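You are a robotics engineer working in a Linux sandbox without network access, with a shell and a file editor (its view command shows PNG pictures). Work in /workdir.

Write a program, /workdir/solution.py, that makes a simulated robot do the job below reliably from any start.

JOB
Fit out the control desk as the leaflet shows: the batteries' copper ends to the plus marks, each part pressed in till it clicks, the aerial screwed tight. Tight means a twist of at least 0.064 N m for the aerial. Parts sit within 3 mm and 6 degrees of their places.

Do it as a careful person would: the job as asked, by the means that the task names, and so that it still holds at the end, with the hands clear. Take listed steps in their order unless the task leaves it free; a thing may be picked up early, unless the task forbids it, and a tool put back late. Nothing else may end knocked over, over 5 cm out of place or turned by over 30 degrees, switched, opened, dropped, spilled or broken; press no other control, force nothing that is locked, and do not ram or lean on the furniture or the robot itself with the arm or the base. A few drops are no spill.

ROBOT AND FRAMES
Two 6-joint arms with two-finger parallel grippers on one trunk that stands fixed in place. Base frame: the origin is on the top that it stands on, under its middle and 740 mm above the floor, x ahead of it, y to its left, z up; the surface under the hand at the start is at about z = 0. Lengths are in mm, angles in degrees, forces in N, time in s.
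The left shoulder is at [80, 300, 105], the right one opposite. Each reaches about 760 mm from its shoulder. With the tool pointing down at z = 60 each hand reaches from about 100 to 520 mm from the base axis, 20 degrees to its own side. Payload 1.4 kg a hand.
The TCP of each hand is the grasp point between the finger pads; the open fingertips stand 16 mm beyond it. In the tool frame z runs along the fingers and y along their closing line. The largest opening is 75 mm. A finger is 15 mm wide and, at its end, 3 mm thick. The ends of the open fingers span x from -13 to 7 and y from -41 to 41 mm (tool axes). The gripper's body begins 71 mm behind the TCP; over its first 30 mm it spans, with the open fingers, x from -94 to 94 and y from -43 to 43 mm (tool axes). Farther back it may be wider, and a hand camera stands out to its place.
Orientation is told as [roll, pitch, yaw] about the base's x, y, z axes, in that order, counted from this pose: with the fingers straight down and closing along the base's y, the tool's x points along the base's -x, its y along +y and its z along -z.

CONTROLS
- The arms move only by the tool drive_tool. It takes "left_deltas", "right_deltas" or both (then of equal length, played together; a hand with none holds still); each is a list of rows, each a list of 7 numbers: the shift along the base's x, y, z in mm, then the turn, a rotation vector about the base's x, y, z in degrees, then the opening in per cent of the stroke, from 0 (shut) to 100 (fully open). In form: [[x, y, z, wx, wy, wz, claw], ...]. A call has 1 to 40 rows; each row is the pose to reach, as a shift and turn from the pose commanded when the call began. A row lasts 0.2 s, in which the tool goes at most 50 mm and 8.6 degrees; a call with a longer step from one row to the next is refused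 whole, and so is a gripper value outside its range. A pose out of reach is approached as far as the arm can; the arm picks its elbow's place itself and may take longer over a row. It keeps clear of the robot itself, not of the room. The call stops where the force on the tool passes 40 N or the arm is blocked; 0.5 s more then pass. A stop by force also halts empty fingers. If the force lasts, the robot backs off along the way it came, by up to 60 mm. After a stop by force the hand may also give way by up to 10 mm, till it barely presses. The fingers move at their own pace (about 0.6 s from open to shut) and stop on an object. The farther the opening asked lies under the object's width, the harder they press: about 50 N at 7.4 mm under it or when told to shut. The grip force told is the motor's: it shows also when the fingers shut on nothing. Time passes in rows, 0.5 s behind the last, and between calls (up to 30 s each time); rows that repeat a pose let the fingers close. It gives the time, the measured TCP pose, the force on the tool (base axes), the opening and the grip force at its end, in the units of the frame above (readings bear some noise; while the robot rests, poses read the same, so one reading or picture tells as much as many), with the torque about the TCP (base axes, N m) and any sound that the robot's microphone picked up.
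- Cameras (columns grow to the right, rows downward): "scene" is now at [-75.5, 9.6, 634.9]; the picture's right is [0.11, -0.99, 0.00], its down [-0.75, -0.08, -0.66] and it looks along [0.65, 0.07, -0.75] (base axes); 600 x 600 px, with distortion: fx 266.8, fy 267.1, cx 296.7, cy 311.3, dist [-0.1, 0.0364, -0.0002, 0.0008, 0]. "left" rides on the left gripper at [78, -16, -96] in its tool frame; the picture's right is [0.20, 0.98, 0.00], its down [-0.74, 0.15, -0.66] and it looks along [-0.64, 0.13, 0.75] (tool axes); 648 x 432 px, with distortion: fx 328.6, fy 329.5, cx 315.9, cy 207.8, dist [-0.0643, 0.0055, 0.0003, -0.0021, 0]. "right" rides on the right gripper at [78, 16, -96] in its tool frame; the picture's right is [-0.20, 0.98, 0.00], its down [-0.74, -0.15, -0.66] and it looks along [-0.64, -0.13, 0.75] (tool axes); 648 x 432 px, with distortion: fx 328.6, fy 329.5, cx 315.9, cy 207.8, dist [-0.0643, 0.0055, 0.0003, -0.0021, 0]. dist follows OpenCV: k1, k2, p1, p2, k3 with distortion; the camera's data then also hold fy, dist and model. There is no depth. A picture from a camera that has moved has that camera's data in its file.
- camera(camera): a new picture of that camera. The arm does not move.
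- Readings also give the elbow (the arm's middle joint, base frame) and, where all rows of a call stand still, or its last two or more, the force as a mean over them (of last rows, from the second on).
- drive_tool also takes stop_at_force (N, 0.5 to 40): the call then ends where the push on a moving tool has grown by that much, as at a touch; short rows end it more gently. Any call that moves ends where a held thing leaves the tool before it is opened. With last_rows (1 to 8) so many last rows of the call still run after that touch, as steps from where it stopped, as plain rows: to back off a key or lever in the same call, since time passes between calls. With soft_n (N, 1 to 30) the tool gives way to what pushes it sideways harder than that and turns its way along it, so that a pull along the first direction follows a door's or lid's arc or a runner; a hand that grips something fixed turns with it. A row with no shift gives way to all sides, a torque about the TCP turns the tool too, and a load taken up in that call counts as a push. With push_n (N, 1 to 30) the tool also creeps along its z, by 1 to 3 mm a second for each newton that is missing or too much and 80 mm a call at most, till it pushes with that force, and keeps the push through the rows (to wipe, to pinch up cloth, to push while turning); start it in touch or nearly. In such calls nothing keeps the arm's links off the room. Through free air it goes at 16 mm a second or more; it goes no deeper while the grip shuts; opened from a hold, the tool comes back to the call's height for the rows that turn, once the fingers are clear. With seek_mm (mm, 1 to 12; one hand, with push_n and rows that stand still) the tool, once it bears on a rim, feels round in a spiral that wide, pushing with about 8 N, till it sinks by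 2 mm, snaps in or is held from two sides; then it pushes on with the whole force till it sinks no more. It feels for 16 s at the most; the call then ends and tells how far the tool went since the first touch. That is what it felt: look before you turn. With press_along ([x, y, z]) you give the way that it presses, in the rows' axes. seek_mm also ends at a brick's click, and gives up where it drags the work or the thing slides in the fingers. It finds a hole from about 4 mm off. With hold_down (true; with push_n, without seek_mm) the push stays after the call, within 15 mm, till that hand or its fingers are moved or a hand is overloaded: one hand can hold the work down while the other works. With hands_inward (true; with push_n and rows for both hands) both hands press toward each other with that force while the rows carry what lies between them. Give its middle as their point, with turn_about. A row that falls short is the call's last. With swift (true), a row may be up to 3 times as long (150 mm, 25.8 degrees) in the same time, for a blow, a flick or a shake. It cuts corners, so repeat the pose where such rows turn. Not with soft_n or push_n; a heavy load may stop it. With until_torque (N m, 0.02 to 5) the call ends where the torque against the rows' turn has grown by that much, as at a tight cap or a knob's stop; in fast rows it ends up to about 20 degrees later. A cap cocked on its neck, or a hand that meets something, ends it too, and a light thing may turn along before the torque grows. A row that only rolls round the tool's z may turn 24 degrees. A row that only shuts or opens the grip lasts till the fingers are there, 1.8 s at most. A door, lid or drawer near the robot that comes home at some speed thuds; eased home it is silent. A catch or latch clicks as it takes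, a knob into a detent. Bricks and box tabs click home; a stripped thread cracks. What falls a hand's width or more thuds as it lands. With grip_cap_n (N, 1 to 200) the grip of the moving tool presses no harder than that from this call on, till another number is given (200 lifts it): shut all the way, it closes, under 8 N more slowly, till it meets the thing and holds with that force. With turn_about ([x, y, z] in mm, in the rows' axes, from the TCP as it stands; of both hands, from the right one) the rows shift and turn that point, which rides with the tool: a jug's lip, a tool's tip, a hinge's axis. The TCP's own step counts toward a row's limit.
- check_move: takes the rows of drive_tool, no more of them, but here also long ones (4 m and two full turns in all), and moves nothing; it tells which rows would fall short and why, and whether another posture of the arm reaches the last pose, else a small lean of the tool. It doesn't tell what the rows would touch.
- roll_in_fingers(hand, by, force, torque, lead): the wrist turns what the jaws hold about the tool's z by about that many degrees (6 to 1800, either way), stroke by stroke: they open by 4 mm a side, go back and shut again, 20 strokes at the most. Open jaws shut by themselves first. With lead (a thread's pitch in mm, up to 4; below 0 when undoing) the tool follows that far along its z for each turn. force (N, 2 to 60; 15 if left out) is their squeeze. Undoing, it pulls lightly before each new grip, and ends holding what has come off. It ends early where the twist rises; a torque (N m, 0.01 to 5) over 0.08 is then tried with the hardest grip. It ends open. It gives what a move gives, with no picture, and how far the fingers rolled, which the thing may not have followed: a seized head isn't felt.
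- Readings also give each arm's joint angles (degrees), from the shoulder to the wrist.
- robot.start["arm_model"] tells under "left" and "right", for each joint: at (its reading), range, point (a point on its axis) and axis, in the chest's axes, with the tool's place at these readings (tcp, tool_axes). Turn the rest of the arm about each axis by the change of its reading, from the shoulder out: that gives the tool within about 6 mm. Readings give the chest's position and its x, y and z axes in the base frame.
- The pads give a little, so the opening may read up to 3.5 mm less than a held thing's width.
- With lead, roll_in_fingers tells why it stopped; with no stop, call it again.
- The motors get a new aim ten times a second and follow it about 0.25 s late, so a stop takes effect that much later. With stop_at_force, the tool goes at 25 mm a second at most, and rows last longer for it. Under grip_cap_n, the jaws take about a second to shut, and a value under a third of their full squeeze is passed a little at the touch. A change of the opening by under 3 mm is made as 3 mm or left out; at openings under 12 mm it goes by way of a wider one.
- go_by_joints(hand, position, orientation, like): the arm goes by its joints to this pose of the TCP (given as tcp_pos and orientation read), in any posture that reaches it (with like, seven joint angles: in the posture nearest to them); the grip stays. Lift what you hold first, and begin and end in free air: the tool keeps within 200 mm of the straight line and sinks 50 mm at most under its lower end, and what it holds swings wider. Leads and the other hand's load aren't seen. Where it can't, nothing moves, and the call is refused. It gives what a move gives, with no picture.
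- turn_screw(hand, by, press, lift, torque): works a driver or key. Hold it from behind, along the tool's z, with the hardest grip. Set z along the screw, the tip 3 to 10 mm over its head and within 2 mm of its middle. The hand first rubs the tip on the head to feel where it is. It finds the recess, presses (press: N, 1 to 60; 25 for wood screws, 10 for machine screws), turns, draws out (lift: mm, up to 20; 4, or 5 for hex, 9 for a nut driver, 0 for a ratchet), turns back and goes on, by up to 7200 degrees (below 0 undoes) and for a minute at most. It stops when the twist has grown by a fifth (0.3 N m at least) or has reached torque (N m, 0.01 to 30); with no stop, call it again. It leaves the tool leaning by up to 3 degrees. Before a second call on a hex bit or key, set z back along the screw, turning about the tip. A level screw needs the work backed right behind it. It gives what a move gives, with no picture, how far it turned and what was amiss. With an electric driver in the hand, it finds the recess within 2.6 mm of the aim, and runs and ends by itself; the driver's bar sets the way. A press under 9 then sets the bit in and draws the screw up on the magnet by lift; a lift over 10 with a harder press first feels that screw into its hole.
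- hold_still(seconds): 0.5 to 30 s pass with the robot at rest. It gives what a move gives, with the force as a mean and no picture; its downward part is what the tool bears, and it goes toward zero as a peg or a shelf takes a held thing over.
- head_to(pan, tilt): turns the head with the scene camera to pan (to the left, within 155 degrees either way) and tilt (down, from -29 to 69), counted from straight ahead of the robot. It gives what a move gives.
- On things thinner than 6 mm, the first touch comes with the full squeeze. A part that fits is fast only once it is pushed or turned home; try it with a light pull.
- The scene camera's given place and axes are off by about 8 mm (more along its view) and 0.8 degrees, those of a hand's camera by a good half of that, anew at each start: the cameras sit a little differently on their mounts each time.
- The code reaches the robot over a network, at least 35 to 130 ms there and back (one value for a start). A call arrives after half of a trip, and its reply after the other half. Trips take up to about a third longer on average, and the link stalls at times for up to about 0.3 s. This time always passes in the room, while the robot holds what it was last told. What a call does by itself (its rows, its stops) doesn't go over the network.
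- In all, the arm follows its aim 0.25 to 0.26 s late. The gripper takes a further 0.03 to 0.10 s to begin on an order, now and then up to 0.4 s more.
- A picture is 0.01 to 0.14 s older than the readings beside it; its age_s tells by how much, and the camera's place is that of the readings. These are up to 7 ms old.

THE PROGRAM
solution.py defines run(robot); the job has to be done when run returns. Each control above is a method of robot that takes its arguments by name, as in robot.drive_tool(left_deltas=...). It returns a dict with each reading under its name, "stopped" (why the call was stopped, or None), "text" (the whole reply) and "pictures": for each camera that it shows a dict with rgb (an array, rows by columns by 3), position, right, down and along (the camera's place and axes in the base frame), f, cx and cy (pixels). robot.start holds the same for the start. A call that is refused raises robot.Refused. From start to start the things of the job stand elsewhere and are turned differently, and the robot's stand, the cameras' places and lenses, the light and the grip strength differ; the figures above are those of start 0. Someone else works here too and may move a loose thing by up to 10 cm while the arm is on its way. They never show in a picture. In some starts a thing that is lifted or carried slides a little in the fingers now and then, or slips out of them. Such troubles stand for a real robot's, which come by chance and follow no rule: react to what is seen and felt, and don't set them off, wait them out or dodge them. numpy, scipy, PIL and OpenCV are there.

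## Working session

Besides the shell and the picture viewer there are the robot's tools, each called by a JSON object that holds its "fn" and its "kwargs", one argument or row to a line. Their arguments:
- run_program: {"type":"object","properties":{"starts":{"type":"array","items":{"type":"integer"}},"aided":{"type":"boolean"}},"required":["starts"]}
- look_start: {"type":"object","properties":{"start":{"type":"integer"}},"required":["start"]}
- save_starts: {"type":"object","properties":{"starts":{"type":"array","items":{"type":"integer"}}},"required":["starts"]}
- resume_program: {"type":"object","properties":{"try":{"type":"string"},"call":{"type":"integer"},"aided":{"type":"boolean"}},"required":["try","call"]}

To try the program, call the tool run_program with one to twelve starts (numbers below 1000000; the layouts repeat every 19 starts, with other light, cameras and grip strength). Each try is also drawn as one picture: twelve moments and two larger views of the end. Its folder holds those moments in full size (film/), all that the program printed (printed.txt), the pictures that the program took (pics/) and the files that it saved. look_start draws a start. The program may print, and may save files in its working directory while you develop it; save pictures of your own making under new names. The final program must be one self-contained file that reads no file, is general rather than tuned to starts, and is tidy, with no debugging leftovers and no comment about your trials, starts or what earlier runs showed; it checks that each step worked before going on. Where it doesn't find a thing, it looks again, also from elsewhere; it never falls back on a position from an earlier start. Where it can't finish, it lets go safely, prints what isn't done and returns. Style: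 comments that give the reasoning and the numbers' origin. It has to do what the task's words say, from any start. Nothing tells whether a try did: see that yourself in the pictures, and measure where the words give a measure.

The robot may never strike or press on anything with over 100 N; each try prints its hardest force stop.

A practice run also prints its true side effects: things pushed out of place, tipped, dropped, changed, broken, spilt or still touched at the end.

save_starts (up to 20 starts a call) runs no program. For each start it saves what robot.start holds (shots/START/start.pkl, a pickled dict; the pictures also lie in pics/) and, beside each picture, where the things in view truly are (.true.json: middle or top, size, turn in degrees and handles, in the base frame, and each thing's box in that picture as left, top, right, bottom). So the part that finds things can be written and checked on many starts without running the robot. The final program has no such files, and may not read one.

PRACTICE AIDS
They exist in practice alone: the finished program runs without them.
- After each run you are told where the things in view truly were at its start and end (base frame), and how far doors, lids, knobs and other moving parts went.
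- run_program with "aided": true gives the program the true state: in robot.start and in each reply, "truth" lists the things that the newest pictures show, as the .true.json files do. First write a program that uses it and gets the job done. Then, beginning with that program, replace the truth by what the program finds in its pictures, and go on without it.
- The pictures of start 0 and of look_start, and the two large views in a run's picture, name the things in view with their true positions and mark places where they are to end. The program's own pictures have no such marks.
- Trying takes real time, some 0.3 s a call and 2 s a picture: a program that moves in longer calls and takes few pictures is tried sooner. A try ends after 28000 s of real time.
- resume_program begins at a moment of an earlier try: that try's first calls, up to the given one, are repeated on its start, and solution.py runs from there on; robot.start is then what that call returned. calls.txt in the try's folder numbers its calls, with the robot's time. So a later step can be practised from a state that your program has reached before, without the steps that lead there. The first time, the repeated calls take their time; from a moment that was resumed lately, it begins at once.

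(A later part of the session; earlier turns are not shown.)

```bash
cd /workdir; cat src/10_geometry.py src/20_shapes.py src/25_colours.py
```

```text
import copy
import itertools
from contextlib import contextmanager, suppress
from functools import cached_property

import cv2
import numpy as np
from scipy.spatial import ConvexHull
from scipy.spatial.transform import Rotation

cv2.setNumThreads(1)

# ---------------------------------------------------------------------------
# Poses (4 x 4 matrices, mm and degrees; most helpers take stacks of them)
# ---------------------------------------------------------------------------

UP = np.array([0.0, 0.0, 1.0])


def shift(x=0.0, y=0.0, z=0.0):
    x, y, z = np.broadcast_arrays(x, y, z)
    pose = np.tile(np.eye(4), x.shape + (1, 1))
    pose[..., :3, 3] = np.stack([x, y, z], -1)
    return pose


def _turn(angle, i, j):
    angle = np.radians(np.asarray(angle, float))
    pose = np.tile(np.eye(4), angle.shape + (1, 1))
    pose[..., i, i] = pose[..., j, j] = np.cos(angle)
    pose[..., j, i] = np.sin(angle)
    pose[..., i, j] = -np.sin(angle)
    return pose


def rot_x(angle):
    return _turn(angle, 1, 2)


def rot_y(angle):
    return _turn(angle, 2, 0)


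def rot_z(angle):
    return _turn(angle, 0, 1)


def inverse(pose):
    out = np.zeros_like(pose)
    out[..., :3, :3] = np.swapaxes(pose[..., :3, :3], -1, -2)
    out[..., :3, 3] = -np.einsum("...ij,...j->...i", out[..., :3, :3], pose[..., :3, 3])
    out[..., 3, 3] = 1.0
    return out


def apply(pose, points):
    """Points (n, 3) carried by a pose, or by each pose of a stack."""
    return np.asarray(points, float) @ np.swapaxes(pose[..., :3, :3], -1, -2) + pose[..., None, :3, 3]


def nudged(pose, step):
    """The pose shifted by step[:3] and turned about its own origin by the rotation vector step[3:]."""
    out = pose.copy()
    out[:3, :3] = Rotation.from_rotvec(step[3:], degrees=True).as_matrix() @ pose[:3, :3]
    out[:3, 3] += step[:3]
    return out


def gap(start, end):
    """The step that nudges start onto end."""
    turn = Rotation.from_matrix(end[:3, :3] @ start[:3, :3].T).as_rotvec(degrees=True)
    return np.r_[end[:3, 3] - start[:3, 3], turn]


def apart(a, b):
    """Distance and angle between two poses."""
    step = gap(a, b)
    return norm(step[:3]), norm(step[3:])


def norm(vectors):
    return np.sqrt(np.einsum("...i,...i", vectors, vectors))


def unit(vectors):
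    return vectors / (norm(vectors)[..., None] + 1e-12)


def middle_of(points):
    return (points.min(0) + points.max(0)) / 2


def heading(vector):
    return np.degrees(np.arctan2(vector[1], vector[0]))


def level(pose, z):
    """The pose set level at this height."""
    return shift(*pose[:2, 3], z) @ rot_z(heading(pose[:2, 0]))


def angle_between(a, b):
    return np.degrees(np.arccos(np.clip(np.sum(unit(a) * unit(b), -1), -1, 1)))


def grid(*axes):
    """All combinations of the given values, one array an axis."""
    return [a.ravel() for a in np.meshgrid(*axes, indexing="ij")]


# ---------------------------------------------------------------------------
# Arm kinematics. The lengths are those of robot.start["arm_model"]. The joints
# are counted alike for both arms: base yaw, shoulder, elbow, wrist pitch, wrist
# yaw, roll, with all but the elbow at zero when the tool points straight ahead.
# ---------------------------------------------------------------------------

SIDE = {"left": 1, "right": -1}
BASE = {hand: np.array([60.0, 300.0 * side, 0.0]) for hand, side in SIDE.items()}
SHOULDER = (20.0, 105.0)
UPPER_ARM = 264.0
FOREARM = (245.0, 60.0)
WRIST = 74.0
TOOL_OFFSET = (44.0, 0.0, 166.3)  # the TCP lies 44 mm beside the roll axis
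JOINT_MIN = np.array([-148.0, -88.0, 2.0, -88.0, -88.0, -118.0])
JOINT_MAX = np.array([148.0, 118.0, 175.0, 88.0, 88.0, 118.0])
TOOL_DOWN = rot_y(180)  # the tool's axes at orientation [0, 0, 0]


def link_frames(hand, q):
    """Frames at the shoulder, the elbow, the two wrist joints and the TCP."""
    q = np.moveaxis(np.asarray(q, float), -1, 0)
    shoulder = shift(*BASE[hand]) @ rot_z(q[0]) @ shift(SHOULDER[0], 0, SHOULDER[1]) @ rot_y(q[1])
    elbow = shoulder @ shift(z=UPPER_ARM) @ rot_y(q[2] - 90)
    pitch = elbow @ shift(FOREARM[0], 0, FOREARM[1]) @ rot_y(q[3])
    yaw = pitch @ shift(WRIST) @ rot_z(q[4])
    return shoulder, elbow, pitch, yaw, yaw @ rot_x(q[5]) @ rot_y(90) @ shift(*TOOL_OFFSET)


def forward(hand, q):
    return link_frames(hand, q)[-1]


def solve(hand, pose):
    """Joint angles (elbow up) for a tool pose; NaN where the arm is too short."""
    wrist = pose[..., :3, 3] - pose[..., :3, :3] @ TOOL_OFFSET - BASE[hand]
    swing = np.degrees(np.arctan2(wrist[..., 1], wrist[..., 0]))
    local = rot_z(-swing) @ pose @ rot_y(-90)
    yaw = np.degrees(np.arcsin(np.clip(local[..., 1, 0], -1, 1)))
    pitch = np.degrees(np.arctan2(-local[..., 2, 0], local[..., 0, 0]))
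    rest = rot_z(-yaw) @ rot_y(-pitch) @ local
    roll = np.degrees(np.arctan2(rest[..., 2, 1], rest[..., 1, 1]))
    out = norm(wrist[..., :2]) - WRIST * np.cos(np.radians(pitch)) - SHOULDER[0]
    high = wrist[..., 2] + WRIST * np.sin(np.radians(pitch)) - SHOULDER[1]
    span = np.hypot(out, high)
    cosine = (UPPER_ARM**2 + span**2 - np.hypot(*FOREARM) ** 2) / (2 * UPPER_ARM * span)
    lean = np.pi / 2 - np.arctan2(high, out) - np.arccos(np.where(abs(cosine) <= 1, cosine, np.nan))
    slope = np.degrees(np.arctan2(FOREARM[1], FOREARM[0])
                       - np.arctan2(high - UPPER_ARM * np.cos(lean), out - UPPER_ARM * np.sin(lean)))
    lean = np.degrees(lean)
    return np.stack([swing, lean, slope - lean + 90, pitch - slope, yaw, roll], -1)


def joint_room(q):
    """Degrees left to the nearest joint stop; negative where the pose can't be reached."""
    return np.nan_to_num(np.minimum(q - JOINT_MIN, JOINT_MAX - q).min(-1), nan=-99.0)


# ---------------------------------------------------------------------------
# Shapes: everything that is looked for is a union of convex, one-coloured solids
# ---------------------------------------------------------------------------


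class Solid:
    """The convex hull of some corners, with points sampled along its edges."""

    def __init__(self, corners, colour, spacing=2.0):
        self.corners, self.colour = np.array(corners, float), colour
        hull = ConvexHull(self.corners)
        self.planes, self.volume = np.unique(hull.equations.round(5), axis=0), hull.volume
        samples = []
        for face, neighbours in enumerate(hull.neighbors):
            for opposite, other in enumerate(neighbours):
                normals = hull.equations[[face, other], :3]
                if other > face and normals[0] @ normals[1] < 0.9999:
                    a, b = self.corners[np.delete(hull.simplices[face], opposite)]
                    count = max(1, round(norm(b - a) / spacing))
                    samples += [(a + (b - a) * (k + 0.5) / count, unit(b - a), *normals) for k in range(count)]
        self.samples = np.array(samples)  # point, direction, the two faces' normals

    def crossing(self, origins, directions, skin):
        """Where each ray enters and leaves the solid, grown by skin (enters > leaves: a miss)."""
        height = origins @ self.planes[:, :3].T + self.planes[:, 3] - skin
        rate = directions @ self.planes[:, :3].T
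        at = -height / np.where(abs(rate) < 1e-9, 1e-9, rate)
        inward = rate <= -1e-9
        return np.where(inward, at, -np.inf).max(1), np.where(inward, np.inf, at).min(1)


def block(x, y, z, colour):
    return Solid(list(itertools.product(x, y, z)), colour)


def lathed(profile, colour, centre=(0.0, 0.0), sides=24):
    """A convex solid turned about a vertical axis from (height, radius) pairs."""
    angles = np.arange(sides) * 2 * np.pi / sides
    return Solid([(centre[0] + r * np.cos(a), centre[1] + r * np.sin(a), z) for z, r in profile for a in angles], colour)


def hidden_by(solids, pose, points, eye, skin):
    """Which points the solids hide from the eye."""
    back = inverse(pose)
    points, eye = apply(back, points), apply(back, [eye])
    hidden = np.zeros(len(points), bool)
    for solid in solids:
        enters, leaves = solid.crossing(points, eye - points, skin)
        hidden |= (enters < leaves) & (leaves > 0) & (enters < 1)
    return hidden


class Edges:
    """Edge points of a model, in its own frame, as seen from one place.

    outward points from the side that has the named colour to the side that hasn't.
    """

    def __init__(self, points, along, outward, colours):
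        self.points, self.along, self.outward = points, along, outward
        self.colours = np.broadcast_to(colours, len(points))

    def __getitem__(self, chosen):
        return Edges(self.points[chosen], self.along[chosen], self.outward[chosen], self.colours[chosen])

    @staticmethod
    def joined(parts):
        return Edges(*[np.concatenate([getattr(p, name) for p in parts])
                       for name in ("points", "along", "outward", "colours")])

    @staticmethod
    def line(a, b, outward, colour, spacing, margin=0.0):
        a, b = np.array(a, float), np.array(b, float)
        a, b = a + unit(b - a) * margin, b - unit(b - a) * margin
        count = max(1, round(norm(b - a) / spacing))
        points = a + np.outer((np.arange(count) + 0.5) / count, b - a)
        return Edges(points, np.tile(unit(b - a), (count, 1)), np.tile(np.array(outward, float), (count, 1)), colour)

    @staticmethod
    def rectangle(centre, half, colour, spacing, margin=1.5):
        corners = np.array(centre) + np.array([[-1, -1, 0], [1, -1, 0], [1, 1, 0], [-1, 1, 0]]) * [*half, 0]
        return Edges.joined([Edges.line(a, b, np.cross(unit(b - a), UP), colour, spacing, margin)
                             for a, b in zip(corners, np.roll(corners, -1, 0))])

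    @staticmethod
    def circle(centre, radius, colour, count):
        outward = rot_z(np.arange(count) * 360 / count)[:, :3, 0]
        return Edges(np.array(centre) + radius * outward, np.cross(UP, outward), outward, colour)


def chamfered(x, y, z, foot, head, colour):
    """A block whose lower and upper edges are cut back by foot and head."""
    levels = ((z[0], foot), (z[0] + foot, 0), (z[1] - head, 0), (z[1], head))
    return Solid([(a, b, height) for height, cut in levels for a in (x[0] + cut, x[1] - cut) for b in (y[0] + cut, y[1] - cut)], colour)


class Shape:
    """Solids that move as one, and which of their edges count.

    Besides the outline: with creases, the sharp edges inside it; with lid, the rim of the top face. span: only those between these heights.
    """

    def __init__(self, solids, creases=False, lid=False, span=(-np.inf, np.inf)):
        self.solids, self.creases, self.span = solids, creases, span
        self.corners = np.concatenate([solid.corners for solid in solids])
        self.top = self.corners[:, 2].max()
        self.lid = self.top - 0.01 if lid else np.inf

    def edges(self, eye):
        found = []
        for solid in self.solids:
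            points, along, first, second = np.swapaxes(solid.samples, 0, 1)
            facing = [np.sum(normals * (eye - points), 1) > 0 for normals in (first, second)]
            rim = facing[0] != facing[1]
            crease = facing[0] & facing[1] & ((np.sum(first * second, 1) < 0.5) & self.creases | (points[:, 2] > self.lid))
            edges = Edges(points, along, first + second, np.where(rim, solid.colour, "any"))
            edges = edges[(rim | crease) & (points[:, 2] > self.span[0]) & (points[:, 2] < self.span[1])]
            for other in self.solids:
                if other is not solid:
                    # An edge doesn't show behind another solid, nor (unless shaded) before one of its own colour.
                    enters, leaves = other.crossing(edges.points, unit(eye - edges.points), -0.05)
                    blends = other.colour == solid.colour
                    if self.creases and blends:
                        edges.colours = np.where(enters < leaves, "any", edges.colours)
                    edges = edges[(enters > leaves) | (leaves < 0.3) & (self.creases or not blends or edges.points[:, 2] > self.lid)]
            found.append(edges)
        return Edges.joined(found)


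def box(pose, x, y, z):
    """A box from its extents in the frame of the pose: (pose of its middle, half sizes)."""
    low, high = np.array([x, y, z], float).T
    return pose @ shift(*(low + high) / 2), (high - low) / 2


def drum(pose, radius, z):
    """A round box about the z axis of the pose: (pose of its middle, [radius, half height])."""
    return pose @ shift(z=(z[0] + z[1]) / 2), np.array([radius, (z[1] - z[0]) / 2])


def placed(pose, boxes):
    return [(pose @ where, half) for where, half in boxes]


# ---------------------------------------------------------------------------
# Colours, after a white balance on the desk's top. Hue is what glints and shadows
# change least, so most colours are a band of hue and a least saturation.
# ---------------------------------------------------------------------------

COLOURS = {  # middle hue, half width, saturation from which it begins to count, and counts fully
    "copper": (27, 9, 0.42, 0.58), "orange": (20, 10, 0.30, 0.48), "gold": (46, 9, 0.36, 0.48),
    "red": (356, 13, 0.25, 0.45), "green": (135, 35, 0.18, 0.35), "blue": (222, 18, 0.36, 0.50),
    "mat": (213, 25, 0.10, 0.18)}


def neutralising(pixels):
    """The gains that make these pixels' middle colour grey."""
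    logs = np.log(pixels.reshape(-1, 3) + 4.0)
    return np.exp(np.median(logs[:, 1:2] - logs, 0))


def likeness(rgb, colour):
    """0..1: how much white-balanced pixels look like one of the things' colours."""
    hsv = cv2.cvtColor(np.ascontiguousarray(rgb, np.float32).reshape(1, -1, 3), cv2.COLOR_RGB2HSV)
    hue, saturation, value = np.moveaxis(hsv.reshape(rgb.shape), -1, 0)
    if colour == "dark":
        return ramp(value, 0.52, 0.30) * ramp(saturation, 0.50, 0.30)
    if colour == "dim":  # a dark thing in any light
        return ramp(value, 0.90, 0.60) * ramp(saturation, 0.50, 0.30)
    if colour == "pale":
        return ramp(saturation, 0.24, 0.14) * ramp(value, 0.45, 0.6)
    if colour == "slate":  # the cover: the mat's hue at about half its saturation, or a glint
        return ramp(saturation, 0.28, 0.20) * ramp(rgb[..., 2] - rgb[..., 0], -0.03, 0.03) * ramp(value, 0.25, 0.40)
    middle, half, faint, full = COLOURS[colour]
    return ramp(abs((hue - middle + 180) % 360 - 180), half + 5, half - 2) * ramp(saturation, faint, full) * ramp(value, 0.06, 0.14)
```

```bash
cd /workdir; cat src/30_vision.py src/40_hand.py
```

```text
# ---------------------------------------------------------------------------
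# Pictures, and fitting a model's edges to them
# ---------------------------------------------------------------------------


class View:
    """One picture with its lens, the camera's best known pose and what is known to block it."""

    def __init__(self, picture, pose=None, balance=(1.0, 1.0, 1.0)):
        self.picture = picture
        self.told = np.eye(4)
        self.told[:3] = np.array([picture[k] for k in ("right", "down", "along", "position")]).T
        self.told[:3, :3] = Rotation.from_matrix(self.told[:3, :3]).as_matrix()
        self.pose = self.told if pose is None else pose
        self.balance = np.array(balance, np.float32)
        self.size = np.array(picture["rgb"].shape[1::-1])
        self.focal = np.array([picture["f"], picture.get("fy", picture["f"])])
        self.centre = np.array([picture["cx"], picture["cy"]])
        self.distortion = np.array(picture.get("dist", np.zeros(5)), float)
        self.blocked = np.zeros(self.size[::-1], np.uint8)  # pixels covered by the hand
        self.blockers = []  # (solids, pose) of other things in the way
        self.likenesses = {}

    @property
    def eye(self):
        return self.pose[:3, 3]

    @cached_property
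    def rgb(self):
        """White-balanced, slightly smoothed against grain, and scaled so that the picture's light parts are 1."""
        rgb = cv2.GaussianBlur(self.picture["rgb"].astype(np.float32), (0, 0), 0.7) * self.balance
        return rgb / np.float32(np.percentile(rgb[::8, ::8].max(2), 80))

    def like(self, colour):
        if colour not in self.likenesses:
            self.likenesses[colour] = likeness(self.rgb, colour)
        return self.likenesses[colour]

    def project(self, points):
        local = (points - self.eye) @ self.pose[:3, :3]
        depth = np.maximum(local[..., 2], 1.0)
        x, y = local[..., 0] / depth, local[..., 1] / depth
        k1, k2, p1, p2, k3 = self.distortion
        r = np.minimum(x * x + y * y, 3.0)  # the polynomial only holds a little way past the corners
        radial = 1 + r * (k1 + r * (k2 + r * k3))
        return np.stack([x * radial + 2 * p1 * x * y + p2 * (r + 2 * x * x),
                         y * radial + 2 * p2 * x * y + p1 * (r + 2 * y * y)], -1) * self.focal + self.centre

    def rays(self, pixels):
        lens = np.array([[self.focal[0], 0, self.centre[0]], [0, self.focal[1], self.centre[1]], [0, 0, 1]])
        flat = cv2.undistortPoints(np.array(pixels, float).reshape(-1, 1, 2), lens, self.distortion)[:, 0]
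        return unit(np.c_[flat, np.ones(len(flat))] @ self.pose[:3, :3].T)

    def on_plane(self, pixels, z):
        """Where the pixels' rays meet the level plane at height z."""
        rays = self.rays(pixels)
        return self.eye + rays * ((z - self.eye[2]) / np.minimum(rays[:, 2], -1e-3))[:, None]

    def lookup(self, image, pixels):
        """The image's values at the nearest pixels."""
        index = np.clip(pixels + 0.5, 0, self.size - 1).astype(np.intp)
        return image[index[..., 1], index[..., 0]]

    def shows(self, pixels):
        """Which pixels lie in the picture and aren't covered by the hand."""
        return ((pixels > 3) & (pixels < self.size - 4)).all(-1) & (self.lookup(self.blocked, pixels) == 0)

    def sees(self, points):
        """Which points are in the picture with nothing known in the way."""
        shown = self.shows(self.project(points))
        for solids, where in self.blockers:
            shown[shown] = ~hidden_by(solids, where, points[shown], self.eye, 0.0)
        return shown

    def cover(self, solids, pose, margin):
        """Marks the solids' outline, grown by margin pixels, as blocked."""
        mask = np.zeros_like(self.blocked)
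        for solid in solids:
            outline = self.project(apply(pose, np.r_[solid.corners, solid.samples[::4, 0]]))
            cv2.fillConvexPoly(mask, cv2.convexHull(np.clip(outline, -2000, 2000).round().astype(np.int32)), 1)
        self.blocked |= cv2.dilate(mask, np.ones((2 * margin + 1,) * 2, np.uint8))

    def edges_of(self, model, pose):
        """The model's edges that should show here: world points, pixels, outward normals and colours."""
        edges = model.edges(apply(inverse(pose), [self.eye])[0])
        points = apply(pose, edges.points)
        pixels = self.project(points)
        along = self.project(apply(pose, edges.points + 0.1 * edges.along)) - pixels
        outward = self.project(apply(pose, edges.points + 0.1 * edges.outward)) - pixels
        normals = unit(along[:, ::-1] * [1, -1])
        normals *= np.where(np.sum(normals * outward, 1) < 0, -1, 1)[:, None]
        shown = self.sees(points)
        return points[shown], pixels[shown], normals[shown], edges.colours[shown]

    def nearest_edges(self, pixels, normals, colours, reach):
        """Along each normal, the offset in pixels to the likeliest edge within reach, and how clear it is."""
        offsets = np.arange(-reach - 2.0, reach + 2.01, 0.5)
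        line = pixels[:, None] + normals[:, None] * offsets[:, None]
        sideways = (normals[:, ::-1] * [1, -1])[:, None]
        profile = sum(cv2.remap(self.rgb, (line + k * sideways).astype(np.float32), None, cv2.INTER_LINEAR,
                                borderMode=cv2.BORDER_REPLICATE) for k in (-1.2, 0, 1.2)) / 3
        change = norm(profile[:, 5:-3] - profile[:, 3:-5])
        contrast = change / np.sqrt(profile[:, 4:-4].mean(2) + 0.05)
        offsets, rank = offsets[4:-4], np.sqrt(contrast)
        for colour in set(colours):
            chosen = colours == colour
            rank[chosen] *= edge_likeness(profile[chosen, :-8], profile[chosen, 8:], colour)
        peak = (change[:, 1:-1] >= change[:, :-2]) & (change[:, 1:-1] >= change[:, 2:])
        best = 1 + np.argmax(rank[:, 1:-1] * peak * np.exp(-0.7 * (offsets[1:-1] / reach) ** 2), 1)
        row = np.arange(len(best))
        a, b, c = change[row, best - 1], change[row, best], change[row, best + 1]
        found = offsets[best] + np.clip(0.25 * (a - c) / np.minimum(a - 2 * b + c, -1e-6), -0.25, 0.25)
        clear = ramp(rank[row, best], 0.10, 0.20) * peak[row, best - 1]
        return found, clear * self.shows(pixels + normals * found[:, None])


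def ramp(value, zero, one):
    return np.clip((value - zero) / (one - zero), 0, 1)


def edge_likeness(inside, outside, colour):
    """How well the colours on the two sides of an edge suit the rim of a thing of this colour."""
    if colour in ("any", "slate"):
        return 1.0
    if colour == "darker":
        return 0.3 + 0.7 * (outside.sum(-1) > inside.sum(-1))
    if colour == "dark":
        return 0.3 + 0.7 * (outside.max(-1) > inside.max(-1)) * ramp(inside.max(-1), 0.8, 0.45)
    own, other = likeness(inside, colour), likeness(outside, colour)
    return 0.3 + 0.7 * ramp(own - other, 0.0, 0.5)


class Fit:
    """A fitted pose, the share and the number of its edge points that were found, and its certainty."""

    def __init__(self, pose, share=0.0, count=0.0, information=None):
        self.pose, self.share, self.count, self.information = pose, share, count, information
        self.score, self.view = share, None


EDGE_NOISE = 0.8  # px; more than the scatter, as neighbouring edge points err alike


def fit(model, pose, views, spread, reaches=(6, 3, 2), prior=None):
    """Moves the model until its edges lie on the pictures' edges (robust Gauss-Newton).

    spread: how far the pose may stray from the prior (the starting pose if left out), either
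    six standard deviations (shift, turn; base axes) or an information matrix.
    """
    prior = pose if prior is None else prior
    trust = np.diag(1.0 / np.square(spread)) if np.ndim(spread) == 1 else spread
    result = Fit(pose)
    for reach in reaches:
        slopes, misses, weights = [], [], []
        for view in views:
            points, pixels, normals, colours = view.edges_of(model, pose)
            if len(points) == 0:
                continue
            found, clear = view.nearest_edges(pixels, normals, colours, reach)
            slope = np.stack([np.sum((view.project(points + 0.1 * axis) - pixels) * normals, 1) / 0.1
                              for axis in np.eye(3)], 1)
            slopes.append(np.c_[slope, np.radians(np.cross(points - pose[:3, 3], slope))])
            misses.append(found)
            weights.append(clear)
        if not slopes:
            return Fit(pose)
        slopes, misses, clear = np.concatenate(slopes), np.concatenate(misses), np.concatenate(weights)
        step, pull = np.zeros(6), trust @ gap(pose, prior)
        for scale in np.array([1.0, 0.6, 0.4, 0.25, 0.25]) * reach:
            weights = clear / (1 + ((misses - slopes @ step) / scale) ** 2) ** 2 / EDGE_NOISE**2
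            information = slopes.T @ (slopes * weights[:, None])
            step = np.linalg.solve(information + trust, slopes.T @ (weights * misses) + pull)
        pose = nudged(pose, step)
        count = np.sum(clear * ramp(abs(misses - slopes @ step), 1.2, 0.6))
        result = Fit(pose, count / len(clear), count, information)
    return result


def edge_field(view, blur):
    """At each pixel a vector across the edge there, of nearly unit length where the edge is clear."""
    grey = cv2.GaussianBlur(np.sqrt(view.rgb.mean(2)), (0, 0), blur)
    slope = np.dstack([cv2.Sobel(grey, -1, 1, 0), cv2.Sobel(grey, -1, 0, 1)])
    return slope / (norm(slope)[..., None] + 0.08 / blur)


def edge_scores(view, field, pixels, normals):
    """For stacks of edge pixels: how strongly the picture has edges there that run the same way."""
    return (np.sum(view.lookup(field, pixels) * normals, -1) ** 2 * view.shows(pixels)).sum(-1)


def match_plan(view, image, frame, extent, template, yaws):
    """Slides a template over the image as seen from straight above.

    frame: the level plane that is searched; extent: the ranges of its x and y. template(points, turn) gives
    the weights of points round the thing, which turn takes into its frame. Gives the best pose and its score.
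    """
    step = 4.0
    x, y = np.meshgrid(*[np.arange(*span, step) for span in extent], indexing="ij")
    points = apply(frame, np.c_[x.ravel(), y.ravel(), np.zeros(x.size)])
    plan = (view.lookup(image, view.project(points)) * view.sees(points)).reshape(x.shape).astype(np.float32)
    reach = np.arange(-(len(x) // 2), len(x) // 2 + 1) * step
    around = np.c_[(*grid(reach, reach), np.zeros(len(reach) ** 2))]
    found = []
    for yaw in yaws:
        weights = template(around, rot_z(-yaw)).reshape(len(reach), -1).astype(np.float32)
        match = cv2.filter2D(plan, -1, weights / weights.clip(0).sum(), borderType=cv2.BORDER_CONSTANT)
        found.append((match.max(), x.flat[match.argmax()], y.flat[match.argmax()], yaw))
    score, x, y, yaw = max(found)
    return frame @ shift(x, y) @ rot_z(yaw), score


# ---------------------------------------------------------------------------
# The hand as its own camera sees it (tool frame; the right hand is the left's mirror image)
# ---------------------------------------------------------------------------

OPEN = 75.0
TIP = 16.0  # the fingertips lie this far beyond the TCP
FRONT = 6.4  # x of the fingers' flat side, which faces the camera

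# A finger's outline as (x, distance from its pad, z), triangulated from pictures at several openings.
FINGER_OUTER = [(FRONT, 2.7, TIP), (FRONT, 7.6, -11.9), (FRONT, 23.7, -50.4)]
FINGER_BACK = [(-4.2, 0.0, TIP), (-19.4, 0.0, -1.7), (-68.3, 3.6, -55.0)]


def nominal_mount(hand):
    """The hand camera's pose in the tool frame, as the robot reports it."""
    side = SIDE[hand]
    mount = shift(78.2, -16.3 * side, -96.5)
    axes = [[0.2029 * side, 0.9792, 0.0], [-0.7386, 0.153 * side, -0.6568], [-0.6428, 0.1331 * side, 0.7544]]
    mount[:3, :3] = Rotation.from_matrix(np.transpose(axes)).as_matrix()
    return mount


def finger_points(points, side, width):
    return (np.array(points, float) + [0, width / 2, 0]) * [1, side, 1]


class FingerOutline:
    """The open fingers' outline: it tells how the camera really sits on its mount."""

    def __init__(self, hand, width):
        lines = []
        for side in (-1, 1):
            outer, back = finger_points(FINGER_OUTER, side, width), finger_points(FINGER_BACK, side, width)
            for a, b, outward, part in ((outer[0], outer[1], [0, side, 0], 0.8), (outer[1], outer[2], [0, side, 0], 0.85),
                                        (back[0], back[1], [-1, 0, 1], 0.9), (back[1], back[2], [-1, 0, 1], 0.6)):
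                lines.append(Edges.line(a + 0.12 * (b - a), a + part * (b - a), outward, "darker", 2.0))
            tip = finger_points([(FRONT, 0, TIP)], side, width)[0]
            if side == SIDE[hand]:  # only the finger farther from the camera shows its tip's end
                lines.append(Edges.line(tip, back[0], [0, 0, 1], "darker", 1.2, 2.0))
        self.outline = Edges.joined(lines)

    def edges(self, eye):
        return self.outline


FINGER_SOLIDS = {
    side: [Solid(finger_points(corners, side, 0.0), "dark", 8.0) for corners in (
        [(FRONT, 0, TIP), (FRONT, 0, -12), *FINGER_OUTER[:2], *FINGER_BACK[:2], (-4.2, 2.7, TIP), (-28, 0, -12), (-28, 7.6, -12)],
        [(FRONT, 0, -12), (-28, 0, -12), (-28, 7.6, -12), *FINGER_OUTER[1:], (FRONT, 0, -70), (FRONT, 26, -62),
         (FRONT, 26, -70), (-70, 0, -55), (-70, 24, -55)])]
    for side in (-1, 1)}
HAND_RAIL = [block((-40, 7), (-66, 66), (-72, -59), "dark")]


def cover_hand(view, tool, width):
    for side, solids in FINGER_SOLIDS.items():
        view.cover(solids, tool @ shift(y=side * width / 2), 3)
    view.cover(HAND_RAIL, tool, 3)


def find_mount(hand, pictures):
    """The camera's true pose on the hand, from pictures with open fingers.

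    Averaging them blurs the backgrounds away and leaves the fingers sharp.
    """
    view = View(dict(pictures[0], rgb=np.mean([p["rgb"] for p in pictures], 0)), nominal_mount(hand))
    model = FingerOutline(hand, OPEN)
    # Mounts are off by some 4 mm (more along the view) and 0.5 degrees.
    across, along = np.arange(-12, 12.1, 1.2), np.arange(-18, 18.1, 3.0)
    steps = np.stack(grid(across, across, along), 1) @ view.pose[:3, :3].T
    points, _, normals, _ = view.edges_of(model, np.eye(4))
    scores = edge_scores(view, edge_field(view, 2.0), view.project(points + steps[:, None]), normals)
    fits = [fit(model, shift(*steps[k]), [view], [8, 8, 8, 0.2, 0.2, 0.2], (5, 3, 2, 2)) for k in np.argsort(-scores)[:6]]
    best = max(fits, key=lambda f: f.share)
    return inverse(best.pose) @ view.pose, best.share
```

```bash
cd /workdir; cat src/45_desk.py src/46_room.py src/47_parts.py
```

```text
# ---------------------------------------------------------------------------
# The control desk. Its frame: the middle of its top face, x toward KEY and PITCH,
# y toward the row of sockets. Sizes were measured from hand-camera pictures.
# ---------------------------------------------------------------------------

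BOARD_TOP = 9.0
DESK_HEIGHT = 38.0
DESK_TOP = BOARD_TOP + DESK_HEIGHT
DESK_HALF = (117.0, 67.0)
BAY, BAY_HALF, BAY_FLOOR = (0.0, -18.0), (59.0, 39.0), -22.0
COVER_TOP = 2.8
CRADLES = [(x, y) for y in (-1.0, -35.0) for x in (-28.0, 28.0)]
STICK_POCKETS = [(-89.0, -18.0), (89.0, -18.0)]
AERIAL_STUD, RADIO_POCKET, TRIM_SHAFT, KEY_HOLE = (-90.0, 44.0), (-32.0, 44.0), (34.0, 44.0), (88.0, 44.0)
DESK_BLOCKS = [((-117, -59), (-67, 67), 0), ((59, 117), (-67, 67), 0), ((-59, 59), (-67, -57), 0), ((-59, 59), (21, 67), 0),
               ((-59, 59), (-57, 21), BAY_FLOOR)]  # four round the bay and one under it: x, y, top
DESK_BODY = [block(x, y, (2 - DESK_HEIGHT, top - 0.5), "pale") for x, y, top in DESK_BLOCKS]
DESK_BULK = ([box(np.eye(4), x, y, (-DESK_HEIGHT, top)) for x, y, top in DESK_BLOCKS]
             + [drum(shift(*TRIM_SHAFT), 4, (0, 14)), drum(shift(*AERIAL_STUD), 4, (0, 11))])


class DeskOutline:
    """The desk's rims and printed marks, as far as the parts in its seats leave them in view."""

    def __init__(self, seats=()):
        self.seats = seats
        self.top = Edges.joined(
            [Edges.rectangle((*centre, 0), (16, 16), "darker", 3.0) for centre in STICK_POCKETS]
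            + [Edges.rectangle((*RADIO_POCKET, 0), (22, 11), "darker", 3.0),
               Edges.circle((*KEY_HOLE, 0), 9.3, "red", 24),
               Edges.rectangle((0, 0, 0), DESK_HALF, "any", 6.0, 7.0)])
        self.bay = Edges.rectangle((*BAY, 0), BAY_HALF, "darker", 4.0)
        self.marks = Edges.joined([Edges.rectangle((*centre, -21.7), (22.9, 5.86), "darker", 4.0) for centre in CRADLES])

    @property
    def bay_covered(self):
        return any(seat.filled and seat.kind is COVER for seat in self.seats)

    def edges(self, eye):
        edges = self.top
        if not self.bay_covered:
            points = self.marks.points
            at_rim = points + (eye - points) * (-points[:, 2] / (eye[2] - points[:, 2]))[:, None]
            edges = Edges.joined([edges, self.bay, self.marks[(abs(at_rim[:, :2] - BAY) < np.array(BAY_HALF) - 1).all(1)]])
        for seat in self.seats:
            if seat.filled:
                edges = edges[~hidden_by(seat.kind.shape.solids, seat.local, edges.points, eye, 0.0)]
        return edges


def desk_pose(x, y, yaw):
    return shift(x, y, DESK_TOP) @ rot_z(yaw)


def desk_from_above(view, board):
    """The desk's rough (x, y, yaw) in a wide picture, by its pale top with the bay in it, and a score."""
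    def template(points, turn):
        # From this camera the desk's front, pale or in shade, seems to add about 30 mm to its top.
        top, foot = (apply(turn @ shift(x), points)[:, :2] for x in (0, 30))
        beyond, below = ((abs(each) - DESK_HALF).max(1) for each in (top, foot))
        return np.select([(abs(top - BAY) < BAY_HALF).all(1), beyond < 0, below < 0, np.minimum(beyond, below) < 16], [-0.2, 1, 0, -0.7])

    # The search ends short of the board's far edge, as the leaflet behind it is pale too.
    pose, score = match_plan(view, view.like("pale"), board @ shift(z=DESK_HEIGHT), ((-230, 130), (-310, 310)),
                             template, np.arange(0, 360, 4.0))
    # The outline looks the same turned by half a turn; the rims inside tell the two apart.
    pose = desk_pose(*pose[:2, 3], heading(pose[:2, 0]))
    fits = [fit(DeskOutline(), pose @ rot_z(flip), [view], [10, 10, 0.1, 0.1, 0.1, 4], (3, 2, 1.5)) for flip in (0, 180)]
    pose = max(fits, key=lambda f: f.count).pose
    return np.array([*pose[:2, 3], heading(pose[:2, 0])]), score


def search_desk(model, view, pose, span, turn):
    """Fits the desk in a hand's picture where it may be off by span mm and turn degrees."""
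    points, _, normals, _ = view.edges_of(model, pose)
    points, normals = points[::2] - pose[:3, 3], normals[::2]
    across = np.arange(-span, span + 0.1, 3.0)
    shifts = np.stack(grid(across, across, [-8.0, 0.0, 8.0]), 1)
    field, starts = edge_field(view, 2.5), []
    for yaw in np.arange(-turn, turn + 0.1, 2.5):
        scores = edge_scores(view, field, view.project(apply(rot_z(yaw), points) + pose[:3, 3] + shifts[:, None]), normals)
        starts += [(scores[k], np.r_[shifts[k], 0, 0, yaw]) for k in np.argsort(-scores)[:3]]
    starts.sort(key=lambda s: -s[0])
    return max((fit(model, nudged(pose, step), [view], [10, 10, 10, 4, 4, 4], (10, 7, 4, 3, 2)) for _, step in starts[:6]),
               key=lambda f: f.count)


def desk_balance(view, desk):
    """The gains that make the desk's bare top grey in this camera."""
    pixels = view.project(apply(desk, np.c_[(*grid(np.arange(-110, 111, 10.0), (-62, 26, 62)), np.zeros(69))]))
    return neutralising(view.lookup(view.picture["rgb"], pixels[view.shows(pixels)]))


def plus_evidence(view, desk):
    """For each cradle, how much more copper-coloured its printed battery is at the +x end than at the other."""
    x, y = grid(np.arange(9.0, 22.0, 1.5), (-4.5, -3, 3, 4.5))  # beside the white signs
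    eye, evidence = apply(inverse(desk), [view.eye])[0], []
    for cradle in CRADLES:
        points = np.array([np.c_[end * x, y, np.zeros(len(x))] for end in (1, -1)]) + (*cradle, BAY_FLOOR)
        at_rim = points + (eye - points) * (-BAY_FLOOR / (eye[2] - BAY_FLOOR))
        pixels = view.project(apply(desk, points))
        copper = view.lookup(np.maximum(view.like("copper"), view.like("orange")), pixels)
        copper *= view.shows(pixels) & (abs(at_rim[..., :2] - BAY) < BAY_HALF).all(-1)
        evidence.append(copper[0].mean() - copper[1].mean())
    return np.array(evidence)


class Calibration:
    """A Kalman filter for where the hands truly are, fed by their views of the desk.

    The tool's true pose differs from the read one mainly by a steady offset of each joint,
    plus a small shift of the arm's base. The desk's (x, y, yaw) is estimated along with them.
    """

    SLOTS = {"left": slice(0, 9), "right": slice(9, 18)}
    DESK = slice(18, 21)

    def __init__(self, desk):
        self.state = np.r_[np.zeros(18), desk]
        # The desk's first pose comes from the scene camera, whose place is only known roughly.
        self.cover = np.diag(np.square([1, 1, 1, 2.5, 2.5, 2.5, 4, 4, 2] * 2 + [15, 15, 2]))

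    @property
    def desk(self):
        return desk_pose(*self.state[self.DESK])

    def move_desk(self, pose):
        self.state[self.DESK] = *pose[:2, 3], heading(pose[:2, 0])

    def tool(self, hand, q, state=None):
        """The true tool pose at the read joint angles q."""
        own = (self.state if state is None else state)[self.SLOTS[hand]]
        return shift(*own[6:]) @ forward(hand, q + own[:6])

    def joints(self, hand, tool):
        """The joint angles that are read when the tool truly is at this pose."""
        own = self.state[self.SLOTS[hand]]
        return solve(hand, shift(*-own[6:]) @ tool) - own[:6]

    def learn(self, hand, q, seen):
        """Takes in the desk as fitted in a picture that was placed by the present calibration."""
        tool = self.tool(hand, q)

        def miss(state):
            return gap(tool @ inverse(self.tool(hand, q, state)) @ desk_pose(*state[self.DESK]), seen.pose)

        # Steady offsets explain the readings to about 0.6 mm and 0.15 degrees.
        noise = np.linalg.inv(seen.information + 1e-3 * np.eye(6)) + np.diag(np.square([0.7] * 3 + [0.17] * 3))
        state = self.state
        for _ in range(2):
            now = miss(state)
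            slope = np.stack([(now - miss(state + 0.01 * e)) / 0.01 for e in np.eye(21)], 1)
            expected = slope @ self.cover @ slope.T + noise
            innovation = now + slope @ (state - self.state)
            gain = self.cover @ slope.T @ np.linalg.inv(expected)
            state = self.state + gain @ innovation
        surprise = innovation @ np.linalg.solve(expected, innovation)
        self.state, self.cover = state, self.cover - gain @ slope @ self.cover
        return surprise


# ---------------------------------------------------------------------------
# What stands round the desk: the board with its holders, and the leaflet.
# Both frames have x away from the robot.
# ---------------------------------------------------------------------------

BOARD_HALF = (150.0, 310.0)
LEVEL = [8, 8, 2, 0.3, 0.3, 2]  # how far a fit may move a big thing that stands level
PLUG_STAND = (-108.0, -250.0)
BOARD_SLAB = box(np.eye(4), (-150, 150), (-310, 310), (-BOARD_TOP, 0))
STAND_BLOCK = box(shift(*PLUG_STAND), (-14, 14), (-16, 16), (0, 14))
STAND_BODY = [block((-122, -94), (-266, -234), (0, 13.5), "any")]
PEGS = [drum(shift(30, 278), 3, (0, 11))]  # the aerial's, and those that keep the batteries from rolling
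PEGS += [box(shift(row + side, y), (-2, 2), (-2, 2), (0, 2.5)) for row in (-111, -65, -19, 27) for side in (-8.3, 8.3) for y in (186, 224)]
ZONE_MARGIN = (150.0, 130.0)  # parts may have rolled or been moved this far off the board
BESIDE_BOARD = [box(np.eye(4), (-400, 400), y, (0, 100)) for y in ((-700, -430), (430, 700))]  # other people's things
UNSEEN = box(np.eye(4), (100, 600), (-600, 600), (0, 102))  # the standing aerial is the tallest part
LEAFLET_LEAN = rot_y(30)
LEAFLET_SHEET = box(LEAFLET_LEAN, (0, 60), (-210, 210), (0, 305))
LEAFLET_BODY = [Solid(apply(LEAFLET_LEAN, list(itertools.product((1, 20), (-210, 210), (0, 305)))), "pale", 50)]


class Outline:
    """A model whose edges are the same from everywhere."""

    def __init__(self, *edges):
        self.outline = Edges.joined(edges)

    def edges(self, eye):
        return self.outline


MAT_OUTLINE = Outline(Edges.rectangle((0, 0, 0), np.array(BOARD_HALF) - 3, "mat", 8.0, 6.0))
_corners = apply(LEAFLET_LEAN, [(0, -210, 150), (0, -210, 1), (0, 210, 1), (0, 210, 150)])
LEAFLET_OUTLINE = Outline(*[Edges.line(a, b, outward, "pale", 6.0, 4.0) for a, b, outward in zip(
    _corners, _corners[1:], ((0, -1, 0), (0, 0, -1), (0, 1, 0)))])


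def board_from_above(view):
    def template(points, turn):
        beyond = (abs(apply(turn, points)[:, :2]) - BOARD_HALF).max(1)
        return np.where(beyond < 0, 1.0, -2.0 * (beyond < 30))

    pose, score = match_plan(view, view.like("mat"), shift(z=BOARD_TOP), ((-80, 680), (-560, 560)), template, np.arange(-24, 25, 3.0))
    return fit(MAT_OUTLINE, pose, [view], LEVEL, (6, 4, 3, 2)), score


def leaflet_from_above(view, board):
    """The leaflet stands behind the board: pale inside its foot and lower sides, not pale outside."""
    edges = LEAFLET_OUTLINE.outline[LEAFLET_OUTLINE.outline.points[:, 2] < 70][::2]
    x, y, yaw = grid(np.arange(0, 140, 5.0), np.arange(-280, 281, 8.0), np.arange(-16, 17, 4.0))
    poses = board @ shift(BOARD_HALF[0] + x, y, -BOARD_TOP) @ rot_z(yaw)
    pale = cv2.GaussianBlur(view.like("pale"), (0, 0), 1.0)
    inside, outside = (view.lookup(pale, view.project(apply(poses, edges.points + k * edges.outward))) for k in (-6, 8))
    return fit(LEAFLET_OUTLINE, poses[np.argmax((inside - outside).sum(1))], [view], LEVEL, (4, 3, 2))


# ---------------------------------------------------------------------------
# The parts. Each has its own frame, with z up as it sits on the desk. Outlines were
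# fitted to hand-camera pictures from several sides; they are true to about 0.2 mm.
# ---------------------------------------------------------------------------

STILL = np.eye(4)
PAD_X = -1.0  # the middle of the pads near the tips


def grasp(point, yaw, tilt, reach):
    """The tool's pose on a part, closing on point; the tips end reach beyond it."""
    return shift(*point) @ rot_z(yaw) @ rot_y(tilt) @ TOOL_DOWN @ shift(-PAD_X, 0, reach - TIP)


def grasps(points, yaws, tilts, reaches, width):
    return [(grasp(*choice), width) for choice in itertools.product(points, yaws, tilts, reaches)]


def endwise(length):
    """The grasps that take a lying part by its top and its foot."""
    return [(shift(z=length / 2) @ rot_x(90) @ tool, width) for tool, width in grasps([(0, 0, 0)], (0, 180), (0,), (4.0,), length)]


def spread_out(points, spacing):
    """Some of the points, such that none of the others is farther than spacing from one."""
    chosen, distance = [], norm(points - points.mean(0)) + spacing
    while distance.max() > spacing:
        chosen.append(points[distance.argmax()])
        distance = np.minimum(distance, norm(points - chosen[-1])) if len(chosen) > 1 else norm(points - chosen[0])
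    return np.array(chosen)


class Kind:
    """What is known of one kind of part.

    solids: the first has the colour that is looked for first. bulk: its boxes, for keeping clear.
    rests: the ways it can lie on level ground, the usual ones first. steady: which of them to set it down in.
    twins: turns that leave it the same for gripping and fitting.
    holds: (tool pose, width) of the grasps with which it can be fitted. spare: those that only serve to move it.
    held: which edges to go by when it is in the fingers, as for a Shape.
    lip: the height of a foot that isn't part of its outline.
    """

    def __init__(self, name, solids, bulk, rests, twins, holds, spare=(), creases=False, held=None, lip=0.0, steady=(0, 1)):
        self.name, self.bulk, self.twins, self.lip = name, bulk, np.array(twins), lip
        self.shape, self.held, self.colour = Shape(solids, creases), Shape(solids, **{"creases": creases, **(held or {})}), solids[0].colour
        self.mark = np.concatenate([solid.corners for solid in solids if solid.colour == self.colour])
        self.middle = middle_of(self.shape.corners)
        self.centre = np.average([middle_of(solid.corners) for solid in solids], 0, [solid.volume for solid in solids])  # of mass
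        self.rests = [rest @ shift(*-self.middle) for rest in rests]
        self.rests = [shift(z=lip - apply(rest, self.shape.corners)[:, 2].min()) @ rest for rest in self.rests]
        self.steady = [rest for order, rest in enumerate(self.rests) if order in steady]
        self.holds, self.widths = (np.array(column) for column in zip(*holds, *spare))
        self.fitting = len(holds)
        self.rims = np.concatenate([solid.samples[::2, 0] for solid in solids])
        self.skin = spread_out(np.concatenate([solid.samples[:, 0] for solid in solids]), 7.0)
        self.spheres = np.c_[self.skin, np.ones(len(self.skin))]
        self.fill = [(solid.colour, spread_out(0.7 * solid.samples[:, 0] + 0.3 * solid.corners.mean(0), 5.0))
                     for solid in solids]


def lying(solid):
    return Solid(apply(rot_y(90), solid.corners), solid.colour)


ALL_ROUND = rot_z(np.arange(0, 360, 15))
SQUARE = (0, 90, 180, 270)


def either_way(*angles):
    return sorted({sign * angle for angle in angles for sign in (1, -1)}, key=abs)


BATTERY = Kind(
    "battery",
    [lying(lathed([(7.9, 6.8), (23.2, 6.8), (23.7, 6.3)], "copper")), lying(lathed([(-25, 6.3), (-24.5, 6.8), (7.9, 6.8)], "dark"))],
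    [drum(rot_y(90), 7, (-25, 25))], [STILL], rot_x([0, 8, -8, 16, -16]),
    grasps([(0, 0, 0)], (0, 180), either_way(0, 12, 24), (4.0,), 14.0),
    spare=grasps([(0, 0, 0)], (90, 270), either_way(0, 20, 40), (3.0,), 50.0)
    + grasps([(-18, 0, 0), (18, 0, 0)], (0, 180), either_way(0, 20, 40), (3.0,), 14.0))
COVER = Kind(
    "battery cover",
    [block((-62, 62), (-42, 42), (6.2, 9), "slate"), block((-21.7, 21.7), (-6.5, 6.5), (9, 21.8), "slate")],
    [box(STILL, (-62, 62), (-42, 42), (0, 9)), box(STILL, (-22, 22), (-6.5, 6.5), (9, 22))], [STILL], rot_z([0, 180]),
    grasps([(0, 0, 17)], (0, 180), either_way(0, 12, 24), (4.5,), 13.0),
    spare=grasps([(0, 0, 17)], (90, 270), either_way(0, 20, 40), (4.0,), 43.4), creases=True, lip=6.2)
RADIO = Kind(
    "radio module",
    [chamfered((-21.6, 21.6), (-10.6, 10.6), (0, 34), 2.2, 0.7, "blue"), chamfered((-15, -9), (5, 15.1), (0, 33.7), 2.0, 0, "blue")],
    [box(STILL, (-21.6, 21.6), (-10.6, 10.6), (0, 34)), box(STILL, (-15, -9), (10, 15.1), (0, 34))],
    [STILL, rot_x(90), rot_y(-8.4) @ rot_x(-90), rot_y(90), rot_y(-90), rot_x(180)], [STILL],
    grasps([(0, 0, 26)], (90, 270), either_way(0, 18, 35, 45, 55), (6.0,), 43.2)
    + grasps([(0, 0, 17)], (90, 270), either_way(70, 90, 110), (5.0,), 43.2)
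    + grasps([(6, 0, 26)], (0,), either_way(0, 15), (8.0,), 21.2) + grasps([(11, 0, 26)], (180,), either_way(0, 15), (8.0,), 21.2),
    creases=True, held={"lid": True})
KNOB = Kind(
    "trim knob",
    [lathed([(3, 11.8), (16.6, 11.8), (19, 10.7)], "green"), lathed([(0, 13.1), (2.4, 13.1), (4, 11.8)], "green")],
    [drum(STILL, 12, (0, 19))], [STILL, rot_x(95), rot_x(180)], ALL_ROUND,
    grasps([(0, 0, 12)], (0,), either_way(0, 15, 30, 45, 55, 90), (6.0,), 23.6), held={"lid": True})
PLUG = Kind(
    "arming plug",
    [lathed([(17, 7.1), (30, 7.1)], "red"), lathed([(28.5, 7.1), (30.2, 8.8), (34.1, 8.8), (36, 6.7)], "red"),
     lathed([(13, 8.6), (16, 8.6), (17.5, 7.1)], "red"), lathed([(0, 3), (1, 3.9), (13, 3.9)], "gold")],
    [drum(STILL, 8.8, (13, 36)), drum(STILL, 4, (0, 13))], [STILL, rot_x(90.5), rot_x(180)], ALL_ROUND,
    grasps([(0, 0, 32)], (0,), either_way(0, 15, 30), (8.0,), 17.6)
    + grasps([(0, 0, 32)], (0,), either_way(45, 55, 70, 90, 110), (4.5,), 17.6),
    spare=grasps([(0, 0, 15)], (0,), either_way(60, 90, 120), (4.0,), 17.2) + endwise(36.0), held={"lid": True}, steady=(1,))  # upright only in its stand
JOYSTICK = Kind(
    "joystick module",
    [lathed([(44.2, 4), (46.2, 7.9), (53.5, 7.9), (56, 5.4)], "orange"), chamfered((-15.6, 15.6), (-15.6, 15.6), (0, 24.5), 1.5, 0, "dark"),
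     lathed([(24.5, 11), (28.5, 8.3), (31, 3.5)], "dark")],
    [box(STILL, (-15.6, 15.6), (-15.6, 15.6), (0, 24.5)), drum(STILL, 8, (24.5, 56))], [STILL, rot_x(90)], rot_z(SQUARE),
    grasps([(0, 0, 23)], (0,), either_way(0, 15), (4.5,), 31.2)
    + grasps([(0, 0, 17)], (0,), either_way(30, 40, 50, 60, 75, 90, 110), (7.0,), 31.2),
    spare=endwise(56.0), held={"creases": True})
AERIAL = Kind(
    "aerial",
    [lathed([(0, 8.1), (0.9, 8.9), (14, 8.9)], "gold"), lathed([(14, 7), (30.8, 6.9), (35.8, 5)], "dark"),
     lathed([(30.8, 5.05), (88, 3.95), (92, 2.4)], "dark")],
    [drum(STILL, 9, (0, 31)), drum(STILL, 5, (31, 92))], [STILL, rot_x(93.6)], ALL_ROUND,
    grasps([(0, 0, 27)], (0,), (0,), (4.0,), 14.0),  # only from straight above can it be felt onto its stud
    spare=grasps([(0, 0, 25)], (0,), either_way(40, 45, 50, 70, 90), (4.0,), 14.0)
    + grasps([(0, 0, 44)], (0,), either_way(70, 90), (2.5,), 9.6),
    held={"span": (2, np.inf)})  # the shiny nut's foot mirrors the desk
KINDS = (BATTERY, COVER, RADIO, KNOB, PLUG, JOYSTICK, AERIAL)  # in the leaflet's order


class Seat:
    """A part's place on the desk. depth: how far above it the part meets its socket."""

    def __init__(self, kind, place, height, depth):
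        self.kind, self.local, self.depth = kind, shift(*place, height), depth
        self.filled = False  # its part is in the socket
        self.home = False  # and has clicked, or is tight
        self.presses = 0  # how often it has been gripped and pressed anew


def all_seats():
    return ([Seat(BATTERY, place, -13, 10) for place in CRADLES]
            + [Seat(COVER, BAY, -6.2, 6.2), Seat(RADIO, RADIO_POCKET, -14, 14), Seat(KNOB, TRIM_SHAFT, 2.5, 11.5),
               Seat(PLUG, KEY_HOLE, -13, 13)]
            + [Seat(JOYSTICK, place, -14, 14) for place in STICK_POCKETS] + [Seat(AERIAL, AERIAL_STUD, 3, 8)])
```

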